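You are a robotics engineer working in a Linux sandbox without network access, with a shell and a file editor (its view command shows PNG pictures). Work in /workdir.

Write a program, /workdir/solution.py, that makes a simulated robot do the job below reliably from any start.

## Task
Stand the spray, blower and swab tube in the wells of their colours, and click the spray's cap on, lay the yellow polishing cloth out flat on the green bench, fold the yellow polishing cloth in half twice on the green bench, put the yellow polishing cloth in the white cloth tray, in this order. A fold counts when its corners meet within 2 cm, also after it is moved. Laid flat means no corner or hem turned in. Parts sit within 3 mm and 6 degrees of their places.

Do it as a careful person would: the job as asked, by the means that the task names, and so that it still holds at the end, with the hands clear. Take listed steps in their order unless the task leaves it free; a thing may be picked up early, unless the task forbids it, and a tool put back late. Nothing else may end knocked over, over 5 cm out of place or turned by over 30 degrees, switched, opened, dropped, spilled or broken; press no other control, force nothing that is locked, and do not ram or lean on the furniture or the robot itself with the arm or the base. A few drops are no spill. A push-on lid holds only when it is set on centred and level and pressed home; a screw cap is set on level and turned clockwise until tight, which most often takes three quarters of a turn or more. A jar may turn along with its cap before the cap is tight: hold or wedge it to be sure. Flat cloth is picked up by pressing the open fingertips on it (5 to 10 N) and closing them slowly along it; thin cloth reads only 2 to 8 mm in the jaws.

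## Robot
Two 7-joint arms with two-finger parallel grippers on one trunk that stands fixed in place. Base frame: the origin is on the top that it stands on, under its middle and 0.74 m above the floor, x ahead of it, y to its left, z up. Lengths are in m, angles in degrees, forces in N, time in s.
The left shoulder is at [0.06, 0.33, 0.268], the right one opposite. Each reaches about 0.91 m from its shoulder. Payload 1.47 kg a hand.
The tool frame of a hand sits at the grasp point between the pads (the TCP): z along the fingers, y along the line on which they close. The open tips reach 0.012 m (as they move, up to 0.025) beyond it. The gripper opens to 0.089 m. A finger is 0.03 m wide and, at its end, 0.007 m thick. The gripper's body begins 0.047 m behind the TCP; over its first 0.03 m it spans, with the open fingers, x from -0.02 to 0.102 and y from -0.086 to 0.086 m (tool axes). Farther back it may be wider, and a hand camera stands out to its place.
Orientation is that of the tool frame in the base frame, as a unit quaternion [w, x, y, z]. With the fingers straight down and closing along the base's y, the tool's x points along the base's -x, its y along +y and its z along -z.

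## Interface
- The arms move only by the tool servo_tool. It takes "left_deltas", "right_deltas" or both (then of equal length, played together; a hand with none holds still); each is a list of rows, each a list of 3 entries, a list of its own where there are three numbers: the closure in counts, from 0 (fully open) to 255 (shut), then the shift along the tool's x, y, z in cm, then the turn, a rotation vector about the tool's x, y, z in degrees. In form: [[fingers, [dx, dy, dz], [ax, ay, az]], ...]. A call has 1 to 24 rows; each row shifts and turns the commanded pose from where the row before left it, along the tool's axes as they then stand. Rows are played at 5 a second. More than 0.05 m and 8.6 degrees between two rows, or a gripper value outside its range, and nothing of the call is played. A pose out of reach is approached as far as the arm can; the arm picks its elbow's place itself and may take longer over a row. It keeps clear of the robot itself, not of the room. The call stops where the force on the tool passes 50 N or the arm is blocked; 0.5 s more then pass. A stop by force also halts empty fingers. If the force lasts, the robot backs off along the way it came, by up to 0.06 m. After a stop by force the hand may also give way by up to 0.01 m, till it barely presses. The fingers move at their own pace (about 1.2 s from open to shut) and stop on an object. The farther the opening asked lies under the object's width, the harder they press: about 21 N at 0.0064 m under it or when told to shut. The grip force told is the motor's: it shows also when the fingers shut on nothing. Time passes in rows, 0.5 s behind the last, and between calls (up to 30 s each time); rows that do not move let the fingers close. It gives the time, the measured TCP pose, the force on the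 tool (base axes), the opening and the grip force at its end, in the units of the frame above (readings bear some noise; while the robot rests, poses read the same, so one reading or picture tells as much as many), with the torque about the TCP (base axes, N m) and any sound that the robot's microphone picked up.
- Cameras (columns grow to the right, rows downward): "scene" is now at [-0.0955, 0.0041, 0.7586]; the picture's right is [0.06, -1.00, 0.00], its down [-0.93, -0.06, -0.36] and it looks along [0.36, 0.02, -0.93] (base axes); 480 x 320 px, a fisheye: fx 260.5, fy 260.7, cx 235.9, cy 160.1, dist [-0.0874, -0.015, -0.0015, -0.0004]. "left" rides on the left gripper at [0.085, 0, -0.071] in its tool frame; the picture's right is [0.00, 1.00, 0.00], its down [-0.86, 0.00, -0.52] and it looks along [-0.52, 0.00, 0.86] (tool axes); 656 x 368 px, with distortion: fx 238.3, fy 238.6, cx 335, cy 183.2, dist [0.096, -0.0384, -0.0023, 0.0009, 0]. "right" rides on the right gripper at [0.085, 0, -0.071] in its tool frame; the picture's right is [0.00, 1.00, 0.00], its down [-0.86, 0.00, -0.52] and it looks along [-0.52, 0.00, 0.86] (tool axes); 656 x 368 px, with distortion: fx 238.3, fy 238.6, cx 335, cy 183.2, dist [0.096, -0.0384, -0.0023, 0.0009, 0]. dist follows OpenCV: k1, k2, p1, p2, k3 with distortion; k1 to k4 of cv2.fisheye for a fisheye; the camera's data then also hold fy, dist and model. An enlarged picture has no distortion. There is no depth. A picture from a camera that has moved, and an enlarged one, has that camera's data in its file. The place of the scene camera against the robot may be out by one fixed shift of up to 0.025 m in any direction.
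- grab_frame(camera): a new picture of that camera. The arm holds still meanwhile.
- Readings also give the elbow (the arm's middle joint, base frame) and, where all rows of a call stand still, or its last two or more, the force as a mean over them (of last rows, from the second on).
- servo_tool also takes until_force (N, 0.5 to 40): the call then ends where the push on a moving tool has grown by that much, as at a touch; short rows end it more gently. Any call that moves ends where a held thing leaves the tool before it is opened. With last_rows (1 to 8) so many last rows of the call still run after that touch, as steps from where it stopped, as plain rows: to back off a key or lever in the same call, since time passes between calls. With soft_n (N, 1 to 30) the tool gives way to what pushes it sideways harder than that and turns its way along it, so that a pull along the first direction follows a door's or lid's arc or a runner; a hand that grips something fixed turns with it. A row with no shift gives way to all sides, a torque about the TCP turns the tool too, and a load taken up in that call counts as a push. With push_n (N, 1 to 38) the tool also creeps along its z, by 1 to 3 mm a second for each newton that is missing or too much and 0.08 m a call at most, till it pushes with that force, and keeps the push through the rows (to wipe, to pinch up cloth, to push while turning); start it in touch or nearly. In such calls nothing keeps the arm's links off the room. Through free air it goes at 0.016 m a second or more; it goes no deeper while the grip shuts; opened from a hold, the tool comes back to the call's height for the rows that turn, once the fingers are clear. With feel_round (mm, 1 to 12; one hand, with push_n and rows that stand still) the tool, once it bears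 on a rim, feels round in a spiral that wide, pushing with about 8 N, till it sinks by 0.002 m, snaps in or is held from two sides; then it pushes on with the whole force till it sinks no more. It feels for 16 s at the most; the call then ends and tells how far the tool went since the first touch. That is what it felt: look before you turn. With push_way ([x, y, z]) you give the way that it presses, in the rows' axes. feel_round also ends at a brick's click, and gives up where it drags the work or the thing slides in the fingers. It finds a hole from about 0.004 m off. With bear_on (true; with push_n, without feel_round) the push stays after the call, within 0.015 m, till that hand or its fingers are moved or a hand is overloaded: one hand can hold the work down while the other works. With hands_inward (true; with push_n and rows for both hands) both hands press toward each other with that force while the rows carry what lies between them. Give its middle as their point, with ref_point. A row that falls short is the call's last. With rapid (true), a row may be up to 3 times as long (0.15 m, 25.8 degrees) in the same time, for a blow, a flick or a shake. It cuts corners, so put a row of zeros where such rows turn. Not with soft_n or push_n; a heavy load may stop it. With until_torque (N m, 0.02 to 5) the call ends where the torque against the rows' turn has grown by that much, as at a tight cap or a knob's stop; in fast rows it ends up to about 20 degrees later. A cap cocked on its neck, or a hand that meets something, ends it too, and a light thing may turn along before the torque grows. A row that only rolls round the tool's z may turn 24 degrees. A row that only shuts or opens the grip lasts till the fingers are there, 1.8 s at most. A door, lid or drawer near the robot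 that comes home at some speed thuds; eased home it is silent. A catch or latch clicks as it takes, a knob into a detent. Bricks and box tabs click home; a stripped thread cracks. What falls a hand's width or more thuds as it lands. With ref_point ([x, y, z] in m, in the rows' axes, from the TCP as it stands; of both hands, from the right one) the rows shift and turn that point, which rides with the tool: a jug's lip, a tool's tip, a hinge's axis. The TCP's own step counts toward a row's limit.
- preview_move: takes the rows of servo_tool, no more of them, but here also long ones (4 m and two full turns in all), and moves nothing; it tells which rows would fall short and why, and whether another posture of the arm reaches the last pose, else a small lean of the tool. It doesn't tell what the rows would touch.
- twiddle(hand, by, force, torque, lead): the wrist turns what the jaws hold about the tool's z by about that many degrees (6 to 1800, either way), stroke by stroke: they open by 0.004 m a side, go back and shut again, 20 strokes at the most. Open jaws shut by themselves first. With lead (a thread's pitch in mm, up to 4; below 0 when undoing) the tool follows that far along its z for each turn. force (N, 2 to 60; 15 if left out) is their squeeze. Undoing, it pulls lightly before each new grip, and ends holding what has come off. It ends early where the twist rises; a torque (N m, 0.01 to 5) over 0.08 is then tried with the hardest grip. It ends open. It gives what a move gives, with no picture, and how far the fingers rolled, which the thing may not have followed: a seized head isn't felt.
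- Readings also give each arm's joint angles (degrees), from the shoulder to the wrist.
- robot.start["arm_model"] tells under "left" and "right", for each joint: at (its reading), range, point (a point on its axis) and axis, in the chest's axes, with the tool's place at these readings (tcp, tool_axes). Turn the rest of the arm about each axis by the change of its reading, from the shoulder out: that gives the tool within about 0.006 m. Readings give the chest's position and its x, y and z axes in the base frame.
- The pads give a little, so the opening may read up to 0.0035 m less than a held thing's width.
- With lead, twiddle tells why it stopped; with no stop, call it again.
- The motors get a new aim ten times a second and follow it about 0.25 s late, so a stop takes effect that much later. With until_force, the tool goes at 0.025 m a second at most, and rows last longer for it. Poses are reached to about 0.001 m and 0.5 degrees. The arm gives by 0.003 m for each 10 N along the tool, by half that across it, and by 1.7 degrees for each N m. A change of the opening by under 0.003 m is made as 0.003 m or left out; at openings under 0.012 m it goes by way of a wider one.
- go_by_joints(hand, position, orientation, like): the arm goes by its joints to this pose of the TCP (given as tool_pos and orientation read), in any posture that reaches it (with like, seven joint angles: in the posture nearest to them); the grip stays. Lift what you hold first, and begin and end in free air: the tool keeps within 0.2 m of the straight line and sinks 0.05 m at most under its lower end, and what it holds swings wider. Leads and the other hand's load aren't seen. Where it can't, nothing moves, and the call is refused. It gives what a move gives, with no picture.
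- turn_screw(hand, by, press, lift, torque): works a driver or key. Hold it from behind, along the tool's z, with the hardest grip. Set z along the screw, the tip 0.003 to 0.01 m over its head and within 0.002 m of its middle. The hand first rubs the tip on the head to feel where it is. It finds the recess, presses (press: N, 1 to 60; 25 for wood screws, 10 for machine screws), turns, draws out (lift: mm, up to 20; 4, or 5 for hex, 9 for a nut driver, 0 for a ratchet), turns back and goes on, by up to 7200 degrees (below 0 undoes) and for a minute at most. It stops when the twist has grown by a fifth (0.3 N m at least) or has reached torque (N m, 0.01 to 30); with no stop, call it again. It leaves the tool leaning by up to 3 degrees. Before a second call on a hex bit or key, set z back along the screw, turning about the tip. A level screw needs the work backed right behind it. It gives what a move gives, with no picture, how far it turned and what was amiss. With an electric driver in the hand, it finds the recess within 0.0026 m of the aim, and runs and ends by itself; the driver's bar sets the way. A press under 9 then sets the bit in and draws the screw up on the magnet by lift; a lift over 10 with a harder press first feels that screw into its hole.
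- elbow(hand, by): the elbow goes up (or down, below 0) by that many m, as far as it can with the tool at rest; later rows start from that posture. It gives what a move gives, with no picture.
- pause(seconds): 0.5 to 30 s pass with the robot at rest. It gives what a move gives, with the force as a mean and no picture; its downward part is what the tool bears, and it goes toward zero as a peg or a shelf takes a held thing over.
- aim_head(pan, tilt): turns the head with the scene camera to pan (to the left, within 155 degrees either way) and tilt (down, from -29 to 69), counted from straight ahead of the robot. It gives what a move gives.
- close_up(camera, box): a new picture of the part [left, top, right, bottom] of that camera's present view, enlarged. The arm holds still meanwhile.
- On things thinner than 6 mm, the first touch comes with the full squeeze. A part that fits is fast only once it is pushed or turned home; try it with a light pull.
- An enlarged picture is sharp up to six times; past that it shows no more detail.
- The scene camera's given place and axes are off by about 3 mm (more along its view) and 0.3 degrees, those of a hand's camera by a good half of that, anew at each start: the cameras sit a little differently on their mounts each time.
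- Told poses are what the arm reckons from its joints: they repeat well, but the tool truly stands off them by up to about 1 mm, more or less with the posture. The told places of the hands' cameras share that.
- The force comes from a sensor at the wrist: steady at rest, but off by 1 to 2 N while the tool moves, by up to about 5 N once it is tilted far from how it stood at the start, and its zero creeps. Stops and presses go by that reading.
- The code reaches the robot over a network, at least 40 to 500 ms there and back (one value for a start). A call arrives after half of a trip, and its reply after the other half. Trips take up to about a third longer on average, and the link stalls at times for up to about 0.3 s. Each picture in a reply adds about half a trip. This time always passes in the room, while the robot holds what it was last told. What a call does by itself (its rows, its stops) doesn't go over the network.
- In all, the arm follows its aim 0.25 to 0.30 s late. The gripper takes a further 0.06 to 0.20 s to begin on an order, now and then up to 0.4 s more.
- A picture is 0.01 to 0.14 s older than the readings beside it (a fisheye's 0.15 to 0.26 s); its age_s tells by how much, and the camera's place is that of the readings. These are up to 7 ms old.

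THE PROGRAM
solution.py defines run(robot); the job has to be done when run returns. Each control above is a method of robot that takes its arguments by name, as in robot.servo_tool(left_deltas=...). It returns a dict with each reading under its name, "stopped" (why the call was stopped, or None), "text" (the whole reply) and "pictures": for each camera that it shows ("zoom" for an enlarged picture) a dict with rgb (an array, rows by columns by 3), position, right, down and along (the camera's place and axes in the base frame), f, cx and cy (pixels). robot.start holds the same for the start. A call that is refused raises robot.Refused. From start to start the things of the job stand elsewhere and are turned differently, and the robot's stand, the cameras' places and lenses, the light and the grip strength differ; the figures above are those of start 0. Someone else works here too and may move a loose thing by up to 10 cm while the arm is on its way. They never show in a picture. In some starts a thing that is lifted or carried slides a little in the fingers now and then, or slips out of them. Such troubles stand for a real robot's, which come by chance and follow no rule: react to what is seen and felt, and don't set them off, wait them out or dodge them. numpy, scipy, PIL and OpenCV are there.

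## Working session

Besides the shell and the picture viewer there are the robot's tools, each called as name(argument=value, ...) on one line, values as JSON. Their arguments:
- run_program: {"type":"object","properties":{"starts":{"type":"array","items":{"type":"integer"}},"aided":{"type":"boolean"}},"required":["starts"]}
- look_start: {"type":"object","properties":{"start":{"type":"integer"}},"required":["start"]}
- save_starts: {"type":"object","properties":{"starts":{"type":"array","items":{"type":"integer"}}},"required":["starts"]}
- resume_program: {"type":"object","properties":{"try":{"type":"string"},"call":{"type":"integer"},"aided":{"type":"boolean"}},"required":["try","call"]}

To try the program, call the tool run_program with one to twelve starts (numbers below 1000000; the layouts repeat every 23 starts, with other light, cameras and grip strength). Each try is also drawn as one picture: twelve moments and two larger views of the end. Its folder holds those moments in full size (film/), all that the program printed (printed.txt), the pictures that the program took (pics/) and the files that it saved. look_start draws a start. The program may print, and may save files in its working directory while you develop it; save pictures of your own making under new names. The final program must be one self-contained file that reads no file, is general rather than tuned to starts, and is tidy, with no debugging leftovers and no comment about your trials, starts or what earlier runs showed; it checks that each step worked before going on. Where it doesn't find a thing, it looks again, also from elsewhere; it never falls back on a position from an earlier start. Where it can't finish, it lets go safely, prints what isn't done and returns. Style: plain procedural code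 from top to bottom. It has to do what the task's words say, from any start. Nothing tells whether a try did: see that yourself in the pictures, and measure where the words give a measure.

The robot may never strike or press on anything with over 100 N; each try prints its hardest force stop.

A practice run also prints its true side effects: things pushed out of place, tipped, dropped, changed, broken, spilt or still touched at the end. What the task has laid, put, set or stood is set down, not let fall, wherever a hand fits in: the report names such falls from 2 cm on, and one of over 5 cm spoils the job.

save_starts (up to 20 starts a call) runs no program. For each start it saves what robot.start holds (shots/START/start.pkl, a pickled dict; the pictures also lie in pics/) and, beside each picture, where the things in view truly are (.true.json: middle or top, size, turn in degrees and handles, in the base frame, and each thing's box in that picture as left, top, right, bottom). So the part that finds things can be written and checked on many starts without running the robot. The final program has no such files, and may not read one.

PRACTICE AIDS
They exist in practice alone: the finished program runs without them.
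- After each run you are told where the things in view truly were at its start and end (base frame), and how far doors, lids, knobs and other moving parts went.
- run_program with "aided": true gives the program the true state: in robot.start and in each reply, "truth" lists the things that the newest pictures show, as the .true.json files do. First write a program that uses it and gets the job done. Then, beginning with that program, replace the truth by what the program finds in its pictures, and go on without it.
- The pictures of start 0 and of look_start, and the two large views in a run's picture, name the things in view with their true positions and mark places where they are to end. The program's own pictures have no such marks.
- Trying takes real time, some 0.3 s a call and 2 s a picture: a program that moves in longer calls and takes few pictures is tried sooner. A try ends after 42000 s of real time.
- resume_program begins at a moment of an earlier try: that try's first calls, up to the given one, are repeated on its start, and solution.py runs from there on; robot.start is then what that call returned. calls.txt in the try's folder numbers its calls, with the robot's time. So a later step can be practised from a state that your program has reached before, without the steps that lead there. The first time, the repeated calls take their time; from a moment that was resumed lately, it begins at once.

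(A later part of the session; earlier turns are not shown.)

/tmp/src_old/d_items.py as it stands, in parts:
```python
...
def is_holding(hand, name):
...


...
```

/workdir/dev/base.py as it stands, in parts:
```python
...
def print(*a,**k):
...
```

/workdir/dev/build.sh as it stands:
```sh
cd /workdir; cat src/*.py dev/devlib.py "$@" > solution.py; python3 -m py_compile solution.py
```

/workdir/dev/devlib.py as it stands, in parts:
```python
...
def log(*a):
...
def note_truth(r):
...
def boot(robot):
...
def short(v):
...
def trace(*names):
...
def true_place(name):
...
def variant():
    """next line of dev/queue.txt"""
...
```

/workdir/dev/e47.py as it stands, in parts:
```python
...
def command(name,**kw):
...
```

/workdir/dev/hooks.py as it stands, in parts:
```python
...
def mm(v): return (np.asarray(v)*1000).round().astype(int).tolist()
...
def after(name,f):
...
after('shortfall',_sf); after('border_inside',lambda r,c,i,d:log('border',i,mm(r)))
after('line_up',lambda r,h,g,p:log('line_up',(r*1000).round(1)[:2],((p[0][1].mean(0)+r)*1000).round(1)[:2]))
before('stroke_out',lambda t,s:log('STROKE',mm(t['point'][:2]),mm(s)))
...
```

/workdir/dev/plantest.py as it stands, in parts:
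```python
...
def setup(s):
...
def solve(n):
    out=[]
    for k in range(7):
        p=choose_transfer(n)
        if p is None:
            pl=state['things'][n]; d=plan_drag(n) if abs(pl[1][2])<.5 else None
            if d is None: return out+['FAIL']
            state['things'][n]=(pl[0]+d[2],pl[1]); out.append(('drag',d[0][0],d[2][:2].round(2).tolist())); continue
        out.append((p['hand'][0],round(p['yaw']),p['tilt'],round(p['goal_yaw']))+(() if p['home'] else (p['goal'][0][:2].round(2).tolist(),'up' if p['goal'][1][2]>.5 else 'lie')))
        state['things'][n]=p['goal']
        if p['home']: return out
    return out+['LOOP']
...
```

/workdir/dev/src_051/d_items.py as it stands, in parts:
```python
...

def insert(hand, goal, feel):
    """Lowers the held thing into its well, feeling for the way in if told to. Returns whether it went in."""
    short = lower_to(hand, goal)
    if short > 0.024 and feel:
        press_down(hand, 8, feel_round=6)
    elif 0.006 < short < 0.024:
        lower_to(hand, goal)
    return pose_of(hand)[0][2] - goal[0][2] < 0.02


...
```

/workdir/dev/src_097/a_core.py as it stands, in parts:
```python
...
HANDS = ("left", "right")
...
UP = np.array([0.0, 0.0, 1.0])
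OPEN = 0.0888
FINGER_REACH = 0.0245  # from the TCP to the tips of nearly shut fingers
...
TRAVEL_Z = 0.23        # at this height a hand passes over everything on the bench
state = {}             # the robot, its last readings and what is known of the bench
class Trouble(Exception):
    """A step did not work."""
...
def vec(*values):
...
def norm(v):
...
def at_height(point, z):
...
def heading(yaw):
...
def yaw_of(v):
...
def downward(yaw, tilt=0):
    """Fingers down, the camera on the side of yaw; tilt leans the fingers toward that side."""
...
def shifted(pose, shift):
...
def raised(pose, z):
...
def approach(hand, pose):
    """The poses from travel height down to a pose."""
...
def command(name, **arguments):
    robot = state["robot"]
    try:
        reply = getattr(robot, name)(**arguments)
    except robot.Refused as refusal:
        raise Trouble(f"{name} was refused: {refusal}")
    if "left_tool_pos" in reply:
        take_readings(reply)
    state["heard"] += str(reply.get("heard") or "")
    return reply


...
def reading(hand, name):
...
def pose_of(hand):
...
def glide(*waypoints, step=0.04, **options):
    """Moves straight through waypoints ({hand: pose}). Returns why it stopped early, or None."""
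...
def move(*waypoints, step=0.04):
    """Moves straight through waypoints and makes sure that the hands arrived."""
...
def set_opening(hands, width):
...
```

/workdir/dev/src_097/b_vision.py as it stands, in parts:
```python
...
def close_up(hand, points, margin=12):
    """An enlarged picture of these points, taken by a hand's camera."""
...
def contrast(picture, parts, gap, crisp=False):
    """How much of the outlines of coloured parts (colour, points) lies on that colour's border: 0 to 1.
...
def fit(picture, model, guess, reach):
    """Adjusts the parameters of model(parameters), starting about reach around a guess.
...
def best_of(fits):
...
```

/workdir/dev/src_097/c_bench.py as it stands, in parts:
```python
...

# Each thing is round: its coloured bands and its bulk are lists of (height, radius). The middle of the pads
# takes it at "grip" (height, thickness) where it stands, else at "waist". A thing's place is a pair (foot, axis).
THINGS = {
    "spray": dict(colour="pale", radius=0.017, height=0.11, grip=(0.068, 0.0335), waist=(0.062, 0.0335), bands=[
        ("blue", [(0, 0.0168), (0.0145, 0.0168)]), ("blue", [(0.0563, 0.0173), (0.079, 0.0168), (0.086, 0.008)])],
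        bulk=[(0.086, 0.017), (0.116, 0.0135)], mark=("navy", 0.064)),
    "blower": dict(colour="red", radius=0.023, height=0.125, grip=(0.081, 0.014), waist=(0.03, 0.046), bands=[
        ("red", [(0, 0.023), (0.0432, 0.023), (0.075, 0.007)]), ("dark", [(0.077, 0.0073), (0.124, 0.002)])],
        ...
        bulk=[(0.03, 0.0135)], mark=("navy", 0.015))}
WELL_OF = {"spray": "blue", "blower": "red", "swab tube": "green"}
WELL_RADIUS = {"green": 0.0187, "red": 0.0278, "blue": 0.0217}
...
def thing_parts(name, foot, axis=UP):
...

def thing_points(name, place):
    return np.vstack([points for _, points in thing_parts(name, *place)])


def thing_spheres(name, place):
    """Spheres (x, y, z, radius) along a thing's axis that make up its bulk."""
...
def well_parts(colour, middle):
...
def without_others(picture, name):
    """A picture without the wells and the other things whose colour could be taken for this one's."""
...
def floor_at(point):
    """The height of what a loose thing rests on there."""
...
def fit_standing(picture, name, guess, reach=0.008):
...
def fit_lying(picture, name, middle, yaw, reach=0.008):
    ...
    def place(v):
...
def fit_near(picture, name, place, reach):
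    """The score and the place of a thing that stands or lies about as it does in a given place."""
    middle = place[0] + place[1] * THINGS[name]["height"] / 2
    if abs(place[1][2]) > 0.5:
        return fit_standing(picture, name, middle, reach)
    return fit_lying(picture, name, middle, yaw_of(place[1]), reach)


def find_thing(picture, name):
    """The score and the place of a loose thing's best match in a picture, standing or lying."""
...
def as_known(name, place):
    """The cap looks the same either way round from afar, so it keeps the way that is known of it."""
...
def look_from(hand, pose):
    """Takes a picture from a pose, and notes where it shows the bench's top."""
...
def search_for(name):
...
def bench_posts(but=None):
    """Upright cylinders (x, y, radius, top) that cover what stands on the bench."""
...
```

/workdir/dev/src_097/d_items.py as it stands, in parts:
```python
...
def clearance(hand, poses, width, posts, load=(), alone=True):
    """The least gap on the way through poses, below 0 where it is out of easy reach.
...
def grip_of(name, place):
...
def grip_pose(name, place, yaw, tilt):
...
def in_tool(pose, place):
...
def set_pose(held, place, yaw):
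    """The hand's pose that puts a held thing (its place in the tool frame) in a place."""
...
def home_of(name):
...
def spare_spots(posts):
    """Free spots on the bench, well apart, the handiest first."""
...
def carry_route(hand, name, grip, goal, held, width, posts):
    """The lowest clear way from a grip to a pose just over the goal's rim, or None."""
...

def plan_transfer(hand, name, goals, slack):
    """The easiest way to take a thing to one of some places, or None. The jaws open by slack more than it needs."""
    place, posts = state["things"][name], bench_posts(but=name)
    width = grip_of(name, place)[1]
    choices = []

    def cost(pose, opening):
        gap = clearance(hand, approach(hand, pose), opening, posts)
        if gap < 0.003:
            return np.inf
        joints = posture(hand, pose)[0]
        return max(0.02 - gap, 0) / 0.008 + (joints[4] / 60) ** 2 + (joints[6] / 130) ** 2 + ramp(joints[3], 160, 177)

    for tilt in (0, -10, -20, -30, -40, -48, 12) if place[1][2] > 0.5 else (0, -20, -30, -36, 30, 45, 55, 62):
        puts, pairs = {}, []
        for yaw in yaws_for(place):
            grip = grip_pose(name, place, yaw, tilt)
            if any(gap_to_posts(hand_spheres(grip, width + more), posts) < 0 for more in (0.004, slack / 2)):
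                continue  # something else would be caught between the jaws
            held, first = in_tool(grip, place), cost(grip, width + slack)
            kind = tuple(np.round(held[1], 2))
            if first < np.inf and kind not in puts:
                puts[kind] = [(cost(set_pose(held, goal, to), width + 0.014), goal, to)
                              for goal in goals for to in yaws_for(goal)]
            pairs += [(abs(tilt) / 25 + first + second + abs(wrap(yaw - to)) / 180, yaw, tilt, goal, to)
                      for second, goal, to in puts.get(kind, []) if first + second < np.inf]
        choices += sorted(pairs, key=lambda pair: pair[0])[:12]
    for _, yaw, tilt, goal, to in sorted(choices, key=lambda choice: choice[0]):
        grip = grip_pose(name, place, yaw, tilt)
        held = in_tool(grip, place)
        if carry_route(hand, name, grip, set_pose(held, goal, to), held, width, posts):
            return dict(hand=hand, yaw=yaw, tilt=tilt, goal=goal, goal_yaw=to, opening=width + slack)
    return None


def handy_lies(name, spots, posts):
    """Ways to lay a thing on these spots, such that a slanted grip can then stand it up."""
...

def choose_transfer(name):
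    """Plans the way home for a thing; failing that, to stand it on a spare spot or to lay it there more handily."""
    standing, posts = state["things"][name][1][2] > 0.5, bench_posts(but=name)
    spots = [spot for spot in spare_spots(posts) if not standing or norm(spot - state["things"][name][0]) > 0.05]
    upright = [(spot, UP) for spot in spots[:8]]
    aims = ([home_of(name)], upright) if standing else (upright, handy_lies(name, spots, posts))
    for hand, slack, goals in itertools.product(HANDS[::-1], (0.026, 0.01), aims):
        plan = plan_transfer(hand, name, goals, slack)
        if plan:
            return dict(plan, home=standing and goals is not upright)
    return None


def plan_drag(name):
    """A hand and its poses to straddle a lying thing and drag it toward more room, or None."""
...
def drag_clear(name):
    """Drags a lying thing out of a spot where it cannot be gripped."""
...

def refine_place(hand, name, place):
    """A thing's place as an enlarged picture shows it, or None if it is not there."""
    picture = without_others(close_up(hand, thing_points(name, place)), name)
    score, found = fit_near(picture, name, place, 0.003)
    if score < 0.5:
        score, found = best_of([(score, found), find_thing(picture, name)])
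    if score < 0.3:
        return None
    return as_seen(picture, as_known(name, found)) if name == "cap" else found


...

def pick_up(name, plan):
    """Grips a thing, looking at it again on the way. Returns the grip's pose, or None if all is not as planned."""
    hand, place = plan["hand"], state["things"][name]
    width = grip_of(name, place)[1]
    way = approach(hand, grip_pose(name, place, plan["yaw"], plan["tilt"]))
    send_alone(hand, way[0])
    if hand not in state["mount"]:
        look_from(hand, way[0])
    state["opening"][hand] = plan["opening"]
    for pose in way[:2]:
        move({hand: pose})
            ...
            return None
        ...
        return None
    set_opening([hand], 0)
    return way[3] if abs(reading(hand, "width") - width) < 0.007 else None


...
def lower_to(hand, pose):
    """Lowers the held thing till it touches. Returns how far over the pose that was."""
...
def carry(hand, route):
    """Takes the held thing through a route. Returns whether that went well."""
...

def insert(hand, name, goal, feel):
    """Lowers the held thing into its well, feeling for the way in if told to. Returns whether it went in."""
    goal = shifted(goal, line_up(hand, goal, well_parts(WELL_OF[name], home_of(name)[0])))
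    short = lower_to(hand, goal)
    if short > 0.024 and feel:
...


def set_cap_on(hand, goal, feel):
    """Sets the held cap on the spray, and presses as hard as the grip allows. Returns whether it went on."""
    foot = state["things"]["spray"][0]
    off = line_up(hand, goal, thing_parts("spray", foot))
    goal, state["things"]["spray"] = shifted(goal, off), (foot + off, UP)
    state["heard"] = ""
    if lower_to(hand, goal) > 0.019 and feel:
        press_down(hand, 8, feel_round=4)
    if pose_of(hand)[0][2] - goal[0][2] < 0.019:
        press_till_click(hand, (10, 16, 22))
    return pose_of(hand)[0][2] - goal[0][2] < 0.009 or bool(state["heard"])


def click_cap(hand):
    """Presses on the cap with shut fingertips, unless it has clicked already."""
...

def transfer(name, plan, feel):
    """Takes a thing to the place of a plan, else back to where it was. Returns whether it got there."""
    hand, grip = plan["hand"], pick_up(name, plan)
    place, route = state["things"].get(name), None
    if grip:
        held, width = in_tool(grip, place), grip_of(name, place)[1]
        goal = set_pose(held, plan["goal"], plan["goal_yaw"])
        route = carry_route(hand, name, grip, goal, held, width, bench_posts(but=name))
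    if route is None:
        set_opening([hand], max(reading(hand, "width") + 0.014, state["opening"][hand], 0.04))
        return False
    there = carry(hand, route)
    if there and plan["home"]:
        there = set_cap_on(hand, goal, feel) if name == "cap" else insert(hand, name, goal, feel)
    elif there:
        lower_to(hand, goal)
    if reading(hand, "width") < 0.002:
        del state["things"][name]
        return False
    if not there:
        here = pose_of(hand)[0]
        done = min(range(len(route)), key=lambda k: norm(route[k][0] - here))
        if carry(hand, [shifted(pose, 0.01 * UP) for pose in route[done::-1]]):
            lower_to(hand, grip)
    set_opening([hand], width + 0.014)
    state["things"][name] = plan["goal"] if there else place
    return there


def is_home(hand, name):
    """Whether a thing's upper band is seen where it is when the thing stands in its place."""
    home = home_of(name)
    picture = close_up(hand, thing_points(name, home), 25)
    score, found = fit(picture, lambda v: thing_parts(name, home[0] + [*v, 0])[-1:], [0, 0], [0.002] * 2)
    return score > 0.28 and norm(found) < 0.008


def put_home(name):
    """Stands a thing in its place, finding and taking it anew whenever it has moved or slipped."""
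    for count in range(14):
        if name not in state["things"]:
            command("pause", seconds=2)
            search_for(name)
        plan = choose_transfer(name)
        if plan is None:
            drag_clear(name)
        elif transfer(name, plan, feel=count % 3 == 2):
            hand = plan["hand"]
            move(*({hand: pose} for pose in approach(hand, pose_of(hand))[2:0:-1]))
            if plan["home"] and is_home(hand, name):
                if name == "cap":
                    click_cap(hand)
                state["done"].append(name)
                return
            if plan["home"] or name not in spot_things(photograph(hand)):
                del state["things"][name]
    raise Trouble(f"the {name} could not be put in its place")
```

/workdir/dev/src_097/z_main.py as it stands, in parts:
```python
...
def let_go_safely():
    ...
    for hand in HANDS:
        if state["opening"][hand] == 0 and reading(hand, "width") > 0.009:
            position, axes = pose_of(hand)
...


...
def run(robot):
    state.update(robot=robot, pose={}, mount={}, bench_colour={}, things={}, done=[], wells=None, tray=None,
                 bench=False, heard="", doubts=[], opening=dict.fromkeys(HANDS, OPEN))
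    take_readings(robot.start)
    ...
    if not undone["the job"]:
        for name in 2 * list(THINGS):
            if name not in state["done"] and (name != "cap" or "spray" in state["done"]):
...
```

```bash
cd /workdir && cat > dev/e48.py <<'EOF'
def run(robot):
    boot(robot); w,tilt,z,drop,n=variant(); h='right'
    def gp():
        command('grab_frame',camera='right'); c=vec(*true_place('blower')[0]); A=downward(15,tilt)
        return at_height(c,z)-FINGER_REACH*A[:,2],A
    glide({h:shifted(pose_of(h),.1*UP)}); set_opening([h],0.07); g=gp(); glide({h:approach(h,g)[1]}); glide({h:approach(h,g)[2]},{h:g},step=.01)
    for rep in range(n):
        set_opening([h],w); p=pose_of(h); w0=reading(h,'width'); f0=reading(h,'finger_force')
        r=glide({h:shifted(p,0.0301*UP)},step=0.015)
        if r or drop:
            w1=reading(h,'width'); set_opening([h],0.066); g=gp(); log(rep,w0,f0,w1,true_place('blower'))
            if true_place('blower')[1]>30: break
            glide({h:g},step=.02)
        else:
            glide({h:g},step=0.02); set_opening([h],w0+.012)
            if rep%8==7: g=gp(); glide({h:g})
    log('reps',rep)
EOF
sh dev/build.sh dev/clothlog.py dev/hooks.py dev/e48.py; printf "0.009,-10,.081,True,10\n0.038,-45,.022,False,70\n" > dev/queue.txt
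```

```text
(no output)
```

resume_program(try="097_start129", call=49, aided=true)

```text
start 129: the program ran to its end; ended at 125 s after 55 calls; force stops 0; side effects: none; picture: runs/104_start129/film.png
truly, at the start (base frame, m): cleaner spray middle [0.127, -0.211, 0.055], turned -165.0 degrees; dust blower middle [0.343, -0.366, 0.063], turned 5.0 degrees; swab tube middle [0.248, -0.36, 0.045], turned -144.0 degrees; spray cap middle [0.407, -0.37, 0.015], turned -148.0 degrees; yellow polishing cloth middle [0.314, 0.152, 0.018], its own corners [[0.354, 0.1, 0.001], [0.425, 0.128, 0.012], [0.229, 0.239, 0.001], [0.23, 0.05, 0.001]], 25% lying open; green bench top [0.21, 0.0, 0.0], turned 90.0 degrees; white cloth tray top [0.43, -0.22, 0.004], turned 90.0 degrees; white cloth tray middle [0.43, -0.22, 0.013], turned 90.0 degrees
truly, at the end (base frame, m): cleaner spray middle [0.24, -0.25, 0.06], turned -165.0 degrees; dust blower middle [0.391, -0.354, 0.063], turned 9.0 degrees; swab tube middle [0.248, -0.36, 0.045], turned -144.0 degrees; spray cap middle [0.428, -0.373, 0.015], turned -146.0 degrees; yellow polishing cloth middle [0.314, 0.152, 0.018], its own corners [[0.354, 0.1, 0.001], [0.425, 0.128, 0.012], [0.229, 0.239, 0.001], [0.23, 0.05, 0.001]], 25% lying open; green bench top [0.21, 0.0, 0.0], turned 90.0 degrees; white cloth tray top [0.43, -0.22, 0.004], turned 90.0 degrees; white cloth tray middle [0.43, -0.22, 0.013], turned 90.0 degrees; red test lead middle [0.258, 0.61, 0.003]; red plug middle [0.131, 0.584, 0.006], turned 90.0 degrees; yellow test lead middle [0.258, 0.726, 0.003]; red plug middle [0.131, 0.636, 0.006], turned 90.0 degrees; yellow plug middle [0.134, 0.7, 0.006], turned 90.0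 degrees; yellow plug middle [0.134, 0.752, 0.006], turned 90.0 degrees
```

resume_program(try="097_start129", call=49, aided=true)

```text
start 129: the program ran to its end; ended at 447 s after 302 calls; force stops 1, the hardest at 57 N; side effects: none; picture: runs/105_start129/film.png
truly, at the start (base frame, m): cleaner spray middle [0.127, -0.211, 0.055], turned -165.0 degrees; dust blower middle [0.343, -0.366, 0.063], turned 5.0 degrees; swab tube middle [0.248, -0.36, 0.045], turned -144.0 degrees; spray cap middle [0.407, -0.37, 0.015], turned -148.0 degrees; yellow polishing cloth middle [0.314, 0.152, 0.018], its own corners [[0.354, 0.1, 0.001], [0.425, 0.128, 0.012], [0.229, 0.239, 0.001], [0.23, 0.05, 0.001]], 25% lying open; green bench top [0.21, 0.0, 0.0], turned 90.0 degrees; white cloth tray top [0.43, -0.22, 0.004], turned 90.0 degrees; white cloth tray middle [0.43, -0.22, 0.013], turned 90.0 degrees
truly, at the end (base frame, m): cleaner spray middle [0.24, -0.25, 0.06], turned -165.0 degrees; dust blower middle [0.325, -0.371, 0.063], turned -138.0 degrees; swab tube middle [0.248, -0.36, 0.045], turned -144.0 degrees; spray cap middle [0.407, -0.37, 0.015], turned -148.0 degrees; yellow polishing cloth middle [0.314, 0.152, 0.018], its own corners [[0.354, 0.1, 0.001], [0.425, 0.128, 0.012], [0.229, 0.239, 0.001], [0.23, 0.05, 0.001]], 25% lying open; green bench top [0.21, 0.0, 0.0], turned 90.0 degrees; white cloth tray top [0.429, -0.218, 0.004], turned 90.0 degrees; white cloth tray middle [0.429, -0.218, 0.013], turned 90.0 degrees; red test lead middle [0.258, 0.61, 0.003]; red plug middle [0.131, 0.584, 0.006], turned 90.0 degrees; yellow test lead middle [0.258, 0.726, 0.003]; red plug middle [0.131, 0.636, 0.006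], turned 90.0 degrees; yellow plug middle [0.134, 0.7, 0.006], turned 90.0 degrees; yellow plug middle [0.134, 0.752, 0.006], turned 90.0 degrees
```

```bash
cd /workdir && for d in runs/104_* runs/105_*; do cut -c1-200 $d/log.txt; done
```

```text
[0 58s 1r] VARIANT 0.009,-10,.081,True,10
[7 68s 8r] STOP servo_tool stopped in row 3 (right hand): the held thing left the tool
[9 70s 9r] 0 0.014 16.8 0.0092 ([0.346, -0.353, 0.063], 0)
[14 76s 15r] 1 0.014 18.3 0.014 ([0.359, -0.355, 0.063], 0)
[19 82s 19r] 2 0.014 18.4 0.014 ([0.364, -0.362, 0.063], 0)
[24 88s 24r] 3 0.0144 17.0 0.0144 ([0.376, -0.365, 0.063], 0)
[27 92s 27r] STOP servo_tool stopped in row 3 (right hand): the held thing left the tool
[29 94s 29r] 4 0.0144 18.1 0.0076 ([0.365, -0.364, 0.063], 0)
[34 100s 34r] 5 0.014 18.2 0.014 ([0.37, -0.369, 0.063], 0)
[37 105s 38r] STOP servo_tool stopped in row 3 (right hand): the held thing left the tool
[39 107s 39r] 6 0.014 17.7 0.0076 ([0.36, -0.364, 0.063], 0)
[44 112s 44r] 7 0.014 17.2 0.014 ([0.377, -0.362, 0.063], 0)
[49 118s 48r] 8 0.014 17.3 0.014 ([0.385, -0.364, 0.063], 0)
[54 124s 53r] 9 0.014 18.4 0.014 ([0.391, -0.354, 0.063], 0)
[55 125s 54r] reps 9
[0 58s 1r] VARIANT 0.038,-45,.022,False,70
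[7 68s 8r] STOP servo_tool stopped in row 3 (right hand): the held thing left the tool
[9 70s 9r] 0 0.0448 21.4 0.038 ([0.331, -0.368, 0.063], 0)
[13 76s 14r] STOP servo_tool stopped in row 2 (right hand): the force on the tool passed its limit at 57 N (the readings are from after the
[33 103s 36r] STOP servo_tool stopped in row 1 (right hand): the held thing left the tool
[302 447s 319r] reps 69
```

```bash
cd /workdir && cat > dev/e48.py <<'EOF'
def run(robot):
    boot(robot); name,w,yaw,tilt,z,n=variant(); h='right'
    def gp(c=None):
        if c is None: command('grab_frame',camera='right'); c=vec(*true_place(name)[0])
        A=downward(yaw,tilt)
        return at_height(c,z)-FINGER_REACH*A[:,2],A
    glide({h:shifted(pose_of(h),.1*UP)}); set_opening([h],0.066); g=g0=gp(); c0=vec(*true_place(name)[0]); glide({h:approach(h,g)[1]}); glide({h:approach(h,g)[2]},{h:g},step=.01)
    for rep in range(n):
        set_opening([h],w); w0=reading(h,'width'); f0=reading(h,'finger_force')
        r=glide({h:shifted(g0,0.0301*UP)},step=0.015)
        if r:
            w1=reading(h,'width'); set_opening([h],0.066); g=gp(); log(rep,w0,f0,w1,mm(true_place(name)[0]-c0),true_place(name)[1])
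            if true_place(name)[1]>30: break
            glide({h:shifted(g,.03*UP)},{h:g},step=.02)
        else:
            glide({h:g0},step=0.02); set_opening([h],min(w0+.025,.066)); command('pause',seconds=1.5)
            if rep%6==5: g=gp(); glide({h:g})
    log('reps',rep)
EOF
sh dev/build.sh dev/clothlog.py dev/hooks.py dev/e48.py; printf "'blower',0.038,45,-35,.039,80\n" > dev/queue.txt
```

```text
(no output)
```

resume_program(try="097_start129", call=49, aided=true)

```text
start 129: the program ran to its end; ended at 662 s after 429 calls; force stops 0; side effects: none; picture: runs/106_start129/film.png
truly, at the start (base frame, m): cleaner spray middle [0.127, -0.211, 0.055], turned -165.0 degrees; dust blower middle [0.343, -0.366, 0.063], turned 5.0 degrees; swab tube middle [0.248, -0.36, 0.045], turned -144.0 degrees; spray cap middle [0.407, -0.37, 0.015], turned -148.0 degrees; yellow polishing cloth middle [0.314, 0.152, 0.018], its own corners [[0.354, 0.1, 0.001], [0.425, 0.128, 0.012], [0.229, 0.239, 0.001], [0.23, 0.05, 0.001]], 25% lying open; green bench top [0.21, 0.0, 0.0], turned 90.0 degrees; white cloth tray top [0.43, -0.22, 0.004], turned 90.0 degrees; white cloth tray middle [0.43, -0.22, 0.013], turned 90.0 degrees
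truly, at the end (base frame, m): cleaner spray middle [0.24, -0.25, 0.06], turned -165.0 degrees; dust blower middle [0.339, -0.365, 0.063], turned -53.0 degrees; swab tube middle [0.248, -0.36, 0.045], turned -144.0 degrees; spray cap middle [0.407, -0.37, 0.015], turned -148.0 degrees; yellow polishing cloth middle [0.314, 0.152, 0.018], its own corners [[0.354, 0.1, 0.001], [0.425, 0.128, 0.012], [0.229, 0.239, 0.001], [0.23, 0.05, 0.001]], 25% lying open; green bench top [0.21, 0.0, 0.0], turned 90.0 degrees; white cloth tray top [0.43, -0.22, 0.004], turned 90.0 degrees; white cloth tray middle [0.43, -0.22, 0.013], turned 90.0 degrees; red test lead middle [0.258, 0.61, 0.003]; red plug middle [0.131, 0.584, 0.006], turned 90.0 degrees; yellow test lead middle [0.258, 0.726, 0.003]; red plug middle [0.131, 0.636, 0.006], turned 90.0 degrees; yellow plug middle [0.134, 0.7, 0.006], turned 90.0 degrees; yellow plug middle [0.134, 0.752, 0.006], turned 90.0 degrees
```

```bash
cd /workdir && for d in runs/106_*; do grep -v STOP $d/log.txt| cut -c1-200; done
```

```text
[0 58s 1r] VARIANT 'blower',0.038,45,-35,.039,80
[41 116s 47r] 6 0.0448 23.8 0.0376 [1, -4, 0] 0
[61 144s 69r] 10 0.0448 22.1 0.0376 [6, 1, 0] 0
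[98 195s 110r] 17 0.0445 21.6 0.036 [7, 1, 0] 0
[103 202s 116r] 18 0.0452 22.0 0.0364 [-6, 2, 0] 0
[379 594s 417r] 70 0.0445 22.1 0.038 [1, 1, 0] 0
[429 662s 468r] reps 79
```

```bash
cd /workdir
grep believed runs/098_start121/log.txt | cut -c1-200; cat > dev/p2.py <<'EOF'
import sys; A=sys.argv[1:]; sys.argv=['x','none']
exec(open('/workdir/dev/plantest.py').read())
if A[0]=='six':
    setup(6)
    for m in list(THINGS)[:3]: state['things'][m]=home_of(m)
    n='cap'; pl=state['things'][n]; posts=bench_posts(n); w=grip_of(n,pl)[1]
    for hand in HANDS:
      for tilt in (0,-10,-20,-25,-30,-35,-40,-48,-55,12,25,40):
        a=[(y,round(1000*c)) for y in range(-180,180,5) if (c:=clearance(hand,approach(hand,grip_pose(n,pl,y,tilt)),w+.01,posts))>0]
        print(hand,tilt,a)
    print(solve('cap'))
EOF
python3 dev/p2.py six
```

```text
[8 14s 12r] believed spray ([0.262, -0.3851, 0.0],[0.0, 0.0, 1.0]) true ([0.263, -0.387, 0.055], 0) plan (right,-15,-20,0)
[26 40s 33r] believed blower ([0.4139, -0.3732, 0.0],[0.0, 0.0, 1.0]) true ([0.416, -0.375, 0.063], 0) plan (right,30,-10,30)
[46 68s 57r] believed swab tube ([0.5416, -0.3735, 0.0],[0.0, 0.0, 1.0]) true ([0.543, -0.376, 0.045], 0) plan (right,45,-10,75)
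[66 98s 83r] believed cap ([0.1365, -0.2102, 0.0135],[0.9815, -0.1914, 0.0]) true ([0.155, -0.214, 0.015], 0) plan None
[66 98s 83r] believed cap ([0.1365, -0.2102, 0.0135],[0.9815, -0.1914, 0.0]) true ([0.155, -0.214, 0.015], 0) plan None
left 0 []
left -10 []
left -20 []
left -25 [(65, 0)]
left -30 []
left -35 []
left -40 []
left -48 []
left -55 []
left 12 []
left 25 []
left 40 []
right 0 []
right -10 []
right -20 [(65, 3), (70, 5), (75, 4), (80, 2), (85, 2), (90, 2)]
right -25 [(65, 0), (90, 1), (95, 4), (100, 8), (105, 12), (110, 17)]
right -30 [(90, 1), (95, 5), (100, 10), (105, 15), (110, 9)]
right -35 [(90, 2), (95, 7), (100, 12), (105, 10)]
right -40 [(90, 3), (95, 7), (100, 8)]
right -48 []
right -55 []
right 12 []
right 25 [(-90, 1), (-85, 4), (-80, 8), (-75, 12), (-70, 17)]
right 40 []
[('r', 105, -30, 75)]
```

```bash
cd /workdir && grep -h "lower_to" runs/*/log.txt | awk '{print $NF}' | python3 -c "
import sys,numpy as np
v=np.array([float(x) for x in sys.stdin]); print(len(v)); print(np.histogram(v*1000,[-10,-2,-1,0,1,2,3,5,8,10,13,20,30,100]))"; grep -l "lower_to" runs/*/log.txt | wc -l; grep -h -o "held.*" runs/098_*/log.txt | grep -v "None" | cut -c1-200 | head; grep -h "held" runs/098_*/log.txt | grep -v "None None" | grep -v "None stopped" | cut -c1-200 | head; grep -c "left the tool" runs/0[6-9]*/log.txt | grep -v ":0" | wc -l; ls runs/0[6-9]*/log.txt | wc -l
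```

```text
59
(array([ 1,  0, 17, 21,  4,  3,  0,  0,  0, 11,  0,  1,  1]), array([-10,  -2,  -1,   0,   1,   2,   3,   5,   8,  10,  13,  20,  30,
       100]))
15
held thing left the tool
[20 29s 25r] STOP servo_tool stopped in row 2 (right hand): the held thing left the tool
[109 153s 137r]   held [0.2361, -0.1998, 0.1485] w 0.0 19.3 F [-2.7, -0.6, 21.8] snap None
[84 108s 97r]   held [0.2429, -0.246, 0.1245] w 0.0265 28.0 F [1.5, -3.1, 20.7] snap None
14
89
```

```bash
cd /workdir && for f in runs/0[1-9]*/log.txt; do if grep -q "transfer (spray" $f; then awk -v f=$f '/== spread/{exit} /left the tool/{s=1} /transfer \(/{ n++; if(s){o=o" "$5; s=0} } END{ if(o!="") print f, n, o}' $f; echo x >> /tmp/cnt; fi; done | cut -c1-220; wc -l /tmp/cnt; rm /tmp/cnt
```

```text
runs/051_start2/log.txt 9  (spray,(right,15,-30,15))
runs/051_start7/log.txt 5  (cap,(right,-60,-40,-15))
runs/069_start6/log.txt 7  (blower,(right,30,-10,30))
runs/082_start19/log.txt 5  (blower,(right,30,-10,30))
runs/082_start20/log.txt 8  (blower,(right,45,-10,45))
runs/082_start27/log.txt 6  (cap,(right,75,-20,45))
runs/082_start33/log.txt 6  (spray,(right,15,-20,15))
runs/086_start1/log.txt 6  (spray,(right,-128.8,-20,-120)([0.41,
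runs/098_start127/log.txt 5  (spray,(right,30,-20,30))
82 /tmp/cnt
```

```bash
cd /workdir && python3 - <<'EOF'
import re
def sub(f,a,b,n=1):
    s=open(f).read(); assert s.count(a)==n,(f,a,s.count(a)); open(f,'w').write(s.replace(a,b))
c='src/c_bench.py'; d='src/d_items.py'; z='src/z_main.py'; a='src/a_core.py'
s=open(c).read()
i=s.index('# Each thing is round'); j=s.index('WELL_OF =')
s=s[:i]+'''# Each thing is round: its coloured bands and its bulk are lists of (height, radius). Its place is a pair (foot, axis).
# A hold is (height, thickness, the point of the fingers that comes there); "waist" is the hold for when it lies.
PADS, TIPS, TIP_CORNERS = vec(0, 0, 0.01), vec(0, 0, FINGER_REACH), vec(0.01, 0, 0.0238)
THINGS = {
    "spray": dict(
        colour="pale", radius=0.017, height=0.11, mark=("navy", 0.064), bulk=[(0.086, 0.017), (0.116, 0.0135)],
        bands=[("blue", [(0, 0.0168), (0.0145, 0.0168)]),
               ("blue", [(0.0563, 0.0173), (0.079, 0.0168), (0.086, 0.008)])],
        holds=[(0.068, 0.0335, PADS)], waist=(0.062, 0.0335, PADS)),
    "blower": dict(
        colour="red", radius=0.023, height=0.125, mark=("red", 0.01),
        bulk=[(0.055, 0.023), (0.075, 0.016), (0.125, 0.007)],
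        bands=[("red", [(0, 0.023), (0.0432, 0.023), (0.075, 0.007)]), ("dark", [(0.077, 0.0073), (0.124, 0.002)])],
        holds=[(0.036, 0.045, TIP_CORNERS), (0.081, 0.014, TIPS)], waist=(0.03, 0.045, PADS)),
    "swab tube": dict(
        colour="green", radius=0.0145, height=0.09, mark=("green", 0.026), bulk=[(0.09, 0.015)],
        bands=[("green", [(0, 0.0138), (0.0325, 0.0138)]), ("green", [(0.07, 0.0138), (0.08, 0.0145), (0.09, 0.0145)])],
        holds=[(0.07, 0.029, PADS)], waist=(0.055, 0.028, PADS)),
    "cap": dict(
        colour="navy", radius=0.0135, height=0.03, mark=("navy", 0.015), bulk=[(0.03, 0.0135)],
        bands=[("navy", [(0, 0.0133), (0.0285, 0.0133)])],
        holds=[(0.024, 0.0266, PADS)], waist=(0.024, 0.0266, PADS))}
'''+s[j:]
open(c,'w').write(s)
sub(c,'''def thing_points(name, place):''','''def middle_of(name, place):
    return place[0] + place[1] * THINGS[name]["height"] / 2


def thing_points(name, place):''')
sub(c,'''    middle = place[0] + place[1] * THINGS[name]["height"] / 2
    if abs(place[1][2]) > 0.5:
        return fit_standing(picture, name, middle, reach)
    return fit_lying(picture, name, middle, yaw_of(place[1]), reach)
''','''    if abs(place[1][2]) > 0.5:
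        return fit_standing(picture, name, place[0], reach)
    return fit_lying(picture, name, middle_of(name, place), yaw_of(place[1]), reach)
''')
EOF
grep -n "def search_for" -B2 -A8 src/*.py | head -20; grep -n "PAD\b\|grip_of\|grip_pose\|middle_of\|TIPS\b" src/*.py dev/plantest.py | cut -c1-170
```

```text
src/c_bench.py-273-
src/c_bench.py-274-
src/c_bench.py:275:def search_for(name):
src/c_bench.py-276-    for lookout in lookouts():
src/c_bench.py-277-        if name in spot_things(look_from(*lookout)):
src/c_bench.py-278-            return
src/c_bench.py-279-    raise Trouble(f"the {name} was not found")
src/c_bench.py-280-
src/c_bench.py-281-
src/c_bench.py-282-def bench_posts(but=None):
src/c_bench.py-283-    """Upright cylinders (x, y, radius, top) that cover what stands on the bench."""
src/c_bench.py:7:PADS, TIPS, TIP_CORNERS = vec(0, 0, 0.01), vec(0, 0, FINGER_REACH), vec(0.01, 0, 0.0238)
src/c_bench.py:18:        holds=[(0.036, 0.045, TIP_CORNERS), (0.081, 0.014, TIPS)], waist=(0.03, 0.045, PADS)),
src/c_bench.py:45:def middle_of(name, place):
src/c_bench.py:138:    return fit_lying(picture, name, middle_of(name, place), yaw_of(place[1]), reach)
src/d_items.py:5:PAD = 0.01             # from the TCP to the middle of the pads
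src/d_items.py:31:def grip_of(name, place):
src/d_items.py:40:def grip_pose(name, place, yaw, tilt):
src/d_items.py:42:    pads = place[0] + grip_of(name, place)[0] * place[1]
src/d_items.py:47:    return pads - PAD * axes[:, 2], axes
src/d_items.py:101:    width = grip_of(name, place)[1]
src/d_items.py:114:            grip = grip_pose(name, place, yaw, tilt)
src/d_items.py:126:        grip = grip_pose(name, place, yaw, tilt)
src/d_items.py:139:        if len(places) < 24 and clearance(hand, approach(hand, grip_pose(name, place, yaw, 55)), 0.075, posts) > 0.006:
src/d_items.py:160:    spheres, (height, width) = np.array(thing_spheres(name, place)), grip_of(name, place)
src/d_items.py:187:    state["opening"][hand] = 0.6 * grip_of(name, state["things"][name])[1]
src/d_items.py:214:    width = grip_of(name, place)[1]
src/d_items.py:215:    way = approach(hand, grip_pose(name, place, plan["yaw"], plan["tilt"]))
src/d_items.py:233:    way = approach(hand, grip_pose(name, now, yaw, plan["tilt"]))
src/d_items.py:323:        held, width = in_tool(grip, place), grip_of(name, place)[1]
dev/plantest.py:46:  pl=state['things'][n]; posts=bench_posts(n); w=grip_of(n,pl)[1]; print(st,n,{k:v[0][:2].tolist() for k,v in state['things'].items()},home_of(n)[0])
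dev/plantest.py:48:    held=in_tool(grip_pose(n,pl,0,tilt),pl)
dev/plantest.py:49:    a=[(y,round(1000*c)) for y in range(-180,180,15) if (c:=clearance('right',approach('right',grip_pose(n,pl,y,tilt)),w+.026,posts))>0]
```

```bash
cd /workdir && python3 - <<'EOF'
def sub(f,a,b,n=1):
    s=open(f).read(); assert s.count(a)==n,(f,a,s.count(a)); open(f,'w').write(s.replace(a,b))
def func(f,name,new):
    s=open(f).read(); i=s.index(f'def {name}('); j=s.find('\n\n\n',i); j=len(s)-1 if j<0 else j
    open(f,'w').write(s[:i]+new.strip('\n')+s[j:])
c='src/c_bench.py'; d='src/d_items.py'; z='src/z_main.py'; a='src/a_core.py'
sub(d,'PAD = 0.01             # from the TCP to the middle of the pads\n','')
func(d,'grip_of','''
def holds_for(name, place):
    return THINGS[name]["holds"] if place[1][2] > 0.5 else [THINGS[name]["waist"]]
''')
func(d,'grip_pose','''
def grip_pose(place, hold, yaw, tilt):
    """The hand's pose for a hold on a thing, with the fingertips clear of the bench."""
    axes, spot = downward(yaw, tilt), place[0] + hold[0] * place[1]
    pose = spot - axes @ hold[2], axes
    return raised(pose, floor_at(spot) + 0.002 - 0.0265 * axes[2, 2] + 0.015 * abs(axes[2, 0]))
''')
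sub(d,'def plan_transfer(hand, name, goals, slack):','def plan_transfer(hand, name, hold, goals, slack):')
sub(d,'''    width = grip_of(name, place)[1]
    choices = []
''','''    height, width, _ = hold
    tilts = (0, -10, -20, -30, -40, -48, 12) if place[1][2] > 0.5 else (0, -20, -30, -36, 30, 45, 55, 62)
    if (THINGS[name]["height"] - height) * place[1][2] > 0.06:
        tilts = -32, -40, -48  # the thing's top has to pass beside the gripper's body
    choices = []
''')
sub(d,'''    for tilt in (0, -10, -20, -30, -40, -48, 12) if place[1][2] > 0.5 else (0, -20, -30, -36, 30, 45, 55, 62):
''','''    for tilt in tilts:
''')
sub(d,'grip_pose(name, place, yaw, tilt)','grip_pose(place, hold, yaw, tilt)',2)
sub(d,'return dict(hand=hand, yaw=yaw,','return dict(hand=hand, hold=hold, yaw=yaw,')
sub(d,'''        if len(places) < 24 and clearance(hand, approach(hand, grip_pose(name, place, yaw, 55)), 0.075, posts) > 0.006:
''','''        way = approach(hand, grip_pose(place, thing["waist"], yaw, 55))
        if len(places) < 24 and clearance(hand, way, 0.075, posts) > 0.006:
''')
func(d,'choose_transfer','''
def choose_transfer(name):
    """Plans the way home for a thing; failing that, to stand it on a spare spot or to lay it there more handily."""
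    place, posts = state["things"][name], bench_posts(but=name)
    standing = place[1][2] > 0.5
    spots = [spot for spot in spare_spots(posts) if not standing or norm(spot - place[0]) > 0.05]
    upright = [(spot, UP) for spot in spots[:8]]
    aims = ([home_of(name)], upright) if standing else (upright, handy_lies(name, spots, posts))
    for hand, slack, goals, hold in itertools.product(HANDS[::-1], (0.026, 0.01), aims, holds_for(name, place)):
        plan = plan_transfer(hand, name, hold, goals, slack)
        if plan:
            return dict(plan, home=standing and goals is not upright)
    return None
''')
sub(d,'spheres, (height, width) = np.array(thing_spheres(name, place)), grip_of(name, place)','spheres, (height, width, _) = np.array(thing_spheres(name, place)), THINGS[name]["waist"]')
sub(d,'0.6 * grip_of(name, state["things"][name])[1]','0.6 * THINGS[name]["waist"][1]')
sub(d,'''def refine_place(''','''def look_again(name):
    """Looks closely at a thing from several sides, and notes the place that suits all views. Returns if one does."""
    known, posts, views = state["things"][name], bench_posts(), {}
    over = at_height(middle_of(name, known), TRAVEL_Z)
    hand = "right" if over[1] < 0.1 else "left"
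    for back, yaw in itertools.product((0, 0.06, 0.12, 0.18), range(-180, 180, 60)):
        pose = over + back * heading(yaw), downward(yaw, -10)
        if len(views) < 3 and yaw not in views and clearance(hand, [pose], OPEN, posts) > 0.02:
            look_from(hand, pose)
            views[yaw] = without_others(close_up(hand, thing_points(name, known), 40), name)
    places = [find_thing(picture, name)[1] for picture in views.values()] + [known]
    score, place = best_of((sum(contrast(picture, thing_parts(name, *place), 6) for picture in views.values()), place)
                           for place in places)
    state["things"][name] = as_known(name, place)
    return score >= 0.25 * len(views)


def refine_place(''')
sub(d,'''def pick_up(name, plan):''','''def is_holding(hand):
    return reading(hand, "width") > state["opening"][hand] + 0.002


def pick_up(name, plan):''')
sub(d,'''    hand, place = plan["hand"], state["things"][name]
    width = grip_of(name, place)[1]
    way = approach(hand, grip_pose(name, place, plan["yaw"], plan["tilt"]))
''','''    hand, place, width = plan["hand"], state["things"][name], plan["hold"][1]
    way = approach(hand, grip_pose(place, plan["hold"], plan["yaw"], plan["tilt"]))
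''')
sub(d,'grip_pose(name, now, yaw, plan["tilt"])','grip_pose(now, plan["hold"], yaw, plan["tilt"])')
sub(d,'''    set_opening([hand], 0)
    return way[3] if abs(reading(hand, "width") - width) < 0.007 else None
''','''    set_opening([hand], width - 0.007 if name == "blower" else 0)  # a harder grip would squeeze its taper out
    return way[3] if is_holding(hand) and abs(reading(hand, "width") - width) < 0.007 else None
''')
func(d,'line_up','''
def line_up(hand, name, goal):
    """Looks at the well or the spray under the held thing, and moves over it. Returns the goal as it is seen."""
    under = state["things"]["spray"][0] if name == "cap" else home_of(name)[0]
    parts = thing_parts("spray", under) if name == "cap" else well_parts(WELL_OF[name], under)
    picture = close_up(hand, np.vstack([points for _, points in parts]))
    score, off = fit(picture, lambda v: [(colour, points + [*v, 0]) for colour, points in parts], [0, 0], [0.002] * 2)
    off = at_height(off, 0) * (score > 0.2 and norm(off) < 0.004)
    if name == "cap":
        state["things"]["spray"] = under + off, UP
    glide({hand: raised(shifted(goal, off), pose_of(hand)[0][2])})
    return shifted(goal, off)
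''')
sub(d,'def insert(hand, name, goal, feel):','def insert(hand, goal, feel):')
sub(d,'''    goal = shifted(goal, line_up(hand, goal, well_parts(WELL_OF[name], home_of(name)[0])))
''','')
sub(d,'''    foot = state["things"]["spray"][0]
    off = line_up(hand, goal, thing_parts("spray", foot))
    goal, state["things"]["spray"] = shifted(goal, off), (foot + off, UP)
    state["heard"] = ""
''','')
sub(d,'''    if pose_of(hand)[0][2] - goal[0][2] < 0.019:
''','''    if pose_of(hand)[0][2] - goal[0][2] < 0.019 and is_holding(hand):
''')
sub(d,'bool(state["heard"])','state["clicked"]')
sub(d,'state["heard"]','state["clicked"]',3)
sub(a,'''    state["heard"] += str(reply.get("heard") or "")
''','''    if reply.get("heard") and "thud" not in str(reply["heard"]):
        state["clicked"] = True
''')
sub(z,'heard=""','clicked=False')
func(d,'transfer','''
def transfer(name, plan, feel):
    """Takes a thing to the place of a plan, else back to where it was. Returns whether it may have got there."""
    hand, width, grip = plan["hand"], plan["hold"][1], pick_up(name, plan)
    place, route = state["things"].get(name), None
    if grip:
        held = in_tool(grip, place)
        goal = set_pose(held, plan["goal"], plan["goal_yaw"])
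        route = carry_route(hand, name, grip, goal, held, width, bench_posts(but=name))
    if route is None:
        set_opening([hand], np.clip(reading(hand, "width") + 0.014, plan["opening"], OPEN))
        return False
    state["clicked"] = False
    there = carry(hand, route)
    if there and plan["home"]:
        goal = line_up(hand, name, goal)
        there = is_holding(hand) and (set_cap_on(hand, goal, feel) if name == "cap" else insert(hand, goal, feel))
    elif there:
        lower_to(hand, goal)
    if not is_holding(hand):
        there, place = norm((pose_of(hand)[0] - goal[0])[:2]) < 0.015, None
    elif not there:
        here = pose_of(hand)[0]
        done = min(range(len(route)), key=lambda k: norm(route[k][0] - here))
        if carry(hand, [shifted(pose, 0.01 * UP) for pose in route[done::-1]]):
            lower_to(hand, grip)
    if there or place:
        set_opening([hand], width + 0.014)
        state["things"][name] = plan["goal"] if there else place
    else:
        del state["things"][name]
    return there
''')
func(d,'is_home','''
def is_home(hand, name):
    """Backs a hand away, and tells whether it sees a thing's upper band where that is when the thing is in place."""
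    foot, way = home_of(name)[0], approach(hand, pose_of(hand))
    for poses in (way[2:0:-1], way[:1]):
        move(*({hand: pose} for pose in poses))
        picture = close_up(hand, thing_points(name, (foot, UP)), 25)
        for loose in (0, 0.011) if name == "cap" and not state["clicked"] else (0,):
            score, found = fit(picture, lambda v: thing_parts(name, foot + [*v, loose])[-1:], [0, 0], [0.002] * 2)
            if score > 0.28 and norm(found) < 0.008:
                return True
    return False
''')
func(d,'put_home','''
def put_home(name):
    """Stands a thing in its place, finding and taking it anew whenever it has moved or slipped."""
    for count in range(14):
        if name not in state["things"]:
            command("pause", seconds=2)
            search_for(name)
        plan = choose_transfer(name) if state["things"][name][1][2] > 0.5 else None
        if plan is None and not look_again(name):
            del state["things"][name]
            continue
        plan = plan or choose_transfer(name)
        if plan is None:
            drag_clear(name)
        elif transfer(name, plan, feel=count % 3 == 2) and plan["home"]:
            if is_home(plan["hand"], name):
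                if name == "cap":
                    click_cap(plan["hand"])
                state["done"].append(name)
                return
            del state["things"][name]
    raise Trouble(f"the {name} could not be put in its place")
''')
sub(z,'''if state["opening"][hand] == 0 and reading(hand, "width") > 0.009:''','''if reading(hand, "finger_force") > 8 and reading(hand, "width") > 0.009:''')
sub(z,'2 * list(THINGS)','3 * list(THINGS)')
sub('dev/devlib.py','heard=""','clicked=False')
sub('dev/hooks.py',"after('line_up',lambda r,h,g,p:log('line_up',(r*1000).round(1)[:2],((p[0][1].mean(0)+r)*1000).round(1)[:2]))","after('line_up',lambda r,h,n,g:log('line_up',((r[0]-g[0])*1000).round(1)[:2]))")
sub('dev/plantest.py',"out.append((p['hand'][0],round","out.append((p['hand'][0]+('B' if p['hold'][0]==.036 else ''),round")
open('dev/ed.py','w').write('''def sub(f,a,b,n=1):
    s=open(f).read(); assert s.count(a)==n,(f,a,s.count(a)); open(f,'w').write(s.replace(a,b))
def func(f,name,new):
    s=open(f).read(); i=s.index(f'def {name}('); j=s.find('\\n\\n\\n',i); j=len(s)-1 if j<0 else j
    open(f,'w').write(s[:i]+new.strip('\\n')+s[j:])
a='src/a_core.py'; b='src/b_vision.py'; c='src/c_bench.py'; d='src/d_items.py'; e='src/e_cloth.py'; f='src/f_fold.py'; z='src/z_main.py'
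''')
EOF
grep -n '"heard"' src/*.py; time python3 dev/plantest.py std | cut -c1-150
```

```text
src/a_core.py:191:    if reply.get("heard") and "thud" not in str(reply["heard"]):
0 [[('r', 15, -40, 15)], [('rB', 15, -32, 45)], [('r', 45, 0, 75)], [('r', 0, -20, 0)]] 2
1 [[('r', 15, -20, 15)], [('rB', 45, -32, 45)], [('r', 45, 0, 75)], [('r', 15, -20, 15)]] 2
2 [[('r', -15, -30, -15)], [('rB', 30, -32, 45)], [('r', 45, -10, 75)], [('r', 60, -30, 60)]] 2
3 [[('r', 15, -20, 15)], [('rB', 45, -32, 45)], [('r', 45, -10, 75)], [('r', -45, -30, -30)]] 2
4 [[('r', 0, -30, 0)], [('rB', 30, -32, 45)], [('r', -60, -40, 75)], [('r', 75, -20, 45)]] 1
5 [[('r', 15, -20, 15)], [('rB', 15, -32, 45)], [('r', 15, -20, 75)], [('r', 60, -20, 60)]] 2
6 [[('rB', 45, -32, 45)], [('r', 45, -10, 75)]] 1
7 [[('r', 60, -48, 60)], [('rB', 30, -32, 45)], [('r', 30, -20, 75)], [('r', -60, -40, -15)]] 2
8 [[('r', 30, -30, 30)], [('rB', 45, -32, 45)], [('r', 45, 0, 75)], [('r', 90, -30, 90)]] 2
9 [[('r', 60, -40, 60)], [('rB', 30, -32, 45)], [('r', 0, -20, 75)], [('r', 45, -40, 45)]] 2
10 [[('r', 15, -20, 15)], [('rB', 30, -32, 45)], [('r', 45, -10, 75)], [('r', 15, -20, 15)]] 2
11 [[('r', 45, -30, 45)], [('rB', 45, -32, 45)], [('r', 60, -10, 75)], [('r', -15, -30, -15)]] 2
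12 [[('r', 30, -20, 30)], [('rB', 0, -32, 45)], [('r', 45, 0, 75)], [('r', 15, -20, 15)]] 2
13 [[('r', 45, -40, 45)], [('rB', 15, -32, 45)], [('r', 45, -10, 75)], [('r', 15, -20, 15)]] 2
14 [[('r', 45, -40, 45)], [('rB', 45, -32, 45)], [('r', 15, -20, 75)], [('r', 75, -20, 45)]] 2
15 [[('r', 30, -20, 30)], [('rB', 0, -32, 45)], [('r', 60, -10, 75)], [('r', 105, -20, 45)]] 2
16 [[('rB', -15, -32, -15)], [('r', 60, -10, 75)]] 1
17 [[('r', 60, -40, 60)], [('rB', 45, -32, 45)], [('r', 0, -30, 75)], [('r', 0, -20, 15)]] 1
18 [[('r', 0, -40, 0)], [('rB', 30, -32, 45)], [('r', 45, -20, 75)], [('r', -15, -30, -15)]] 2
19 [[('r', 75, -30, 75)], [('rB', 45, -32, 45)], [('r', 45, 0, 75)], [('r', 0, -30, 0)]] 2
20 [[('r', 15, -20, 15)], [('rB', 45, -32, 45)], [('r', 0, -20, 75)], [('r', -90, -20, 15)]] 2
21 [[('r', 15, -20, 15)], [('rB', 75, -40, 75)], [('r', 45, -10, 75)], [('r', -15, -30, -15)]] 2
22 [[('r', 15, -20, 15)], [('rB', 30, -32, 45)], [('r', 105, -40, 90)], [('r', 60, -20, 45)]] 2
real	0m39.824s
user	0m39.861s
sys	0m0.132s
```

```bash
cd /workdir && python3 - <<'EOF'
exec(open('dev/ed.py').read())
sub(d,'''    if there or place:
        set_opening([hand], width + 0.014)
''','''    set_opening([hand], width + 0.014)
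    if there or place:
''')
EOF
cat > dev/e47.py <<'EOF'
def do_cloth(): pass
trace('search_for','set_cap_on','is_home','lower_to')
after('look_again',lambda r,n:log('look_again',r,short(state['things'][n]),true_place(n)))
_choose=choose_transfer
def choose_transfer(name):
    r=_choose(name); log('believed',name,short(state['things'][name]),'true',true_place(name),'plan',short(r),r and r['hold'][0]); return r
_fit=fit
def fit(*a):
    r=_fit(*a); n=sys._getframe(1).f_code.co_name
    if n in('is_home','line_up'): log('  fit',n,round(r[0],2),(r[1]*1000).round(1))
    return r
FORCE=[]
_lu=line_up
def line_up(hand,name,goal):
    r=_lu(hand,name,goal)
    if name in FORCE:
        FORCE.remove(name); w=state['opening'][hand]; set_opening([hand],reading(hand,'width')+.006); set_opening([hand],w); log('FORCED DROP',reading(hand,'width'))
    return r
_run=run
def run(robot):
    note_truth(robot.start)
    if abs(true_place('swab tube')[0][0]-.465)<.003: FORCE.extend(THINGS)
    _run(robot)
EOF
sh dev/build.sh dev/clothlog.py dev/hooks.py dev/e47.py
```

```text
(no output)
```

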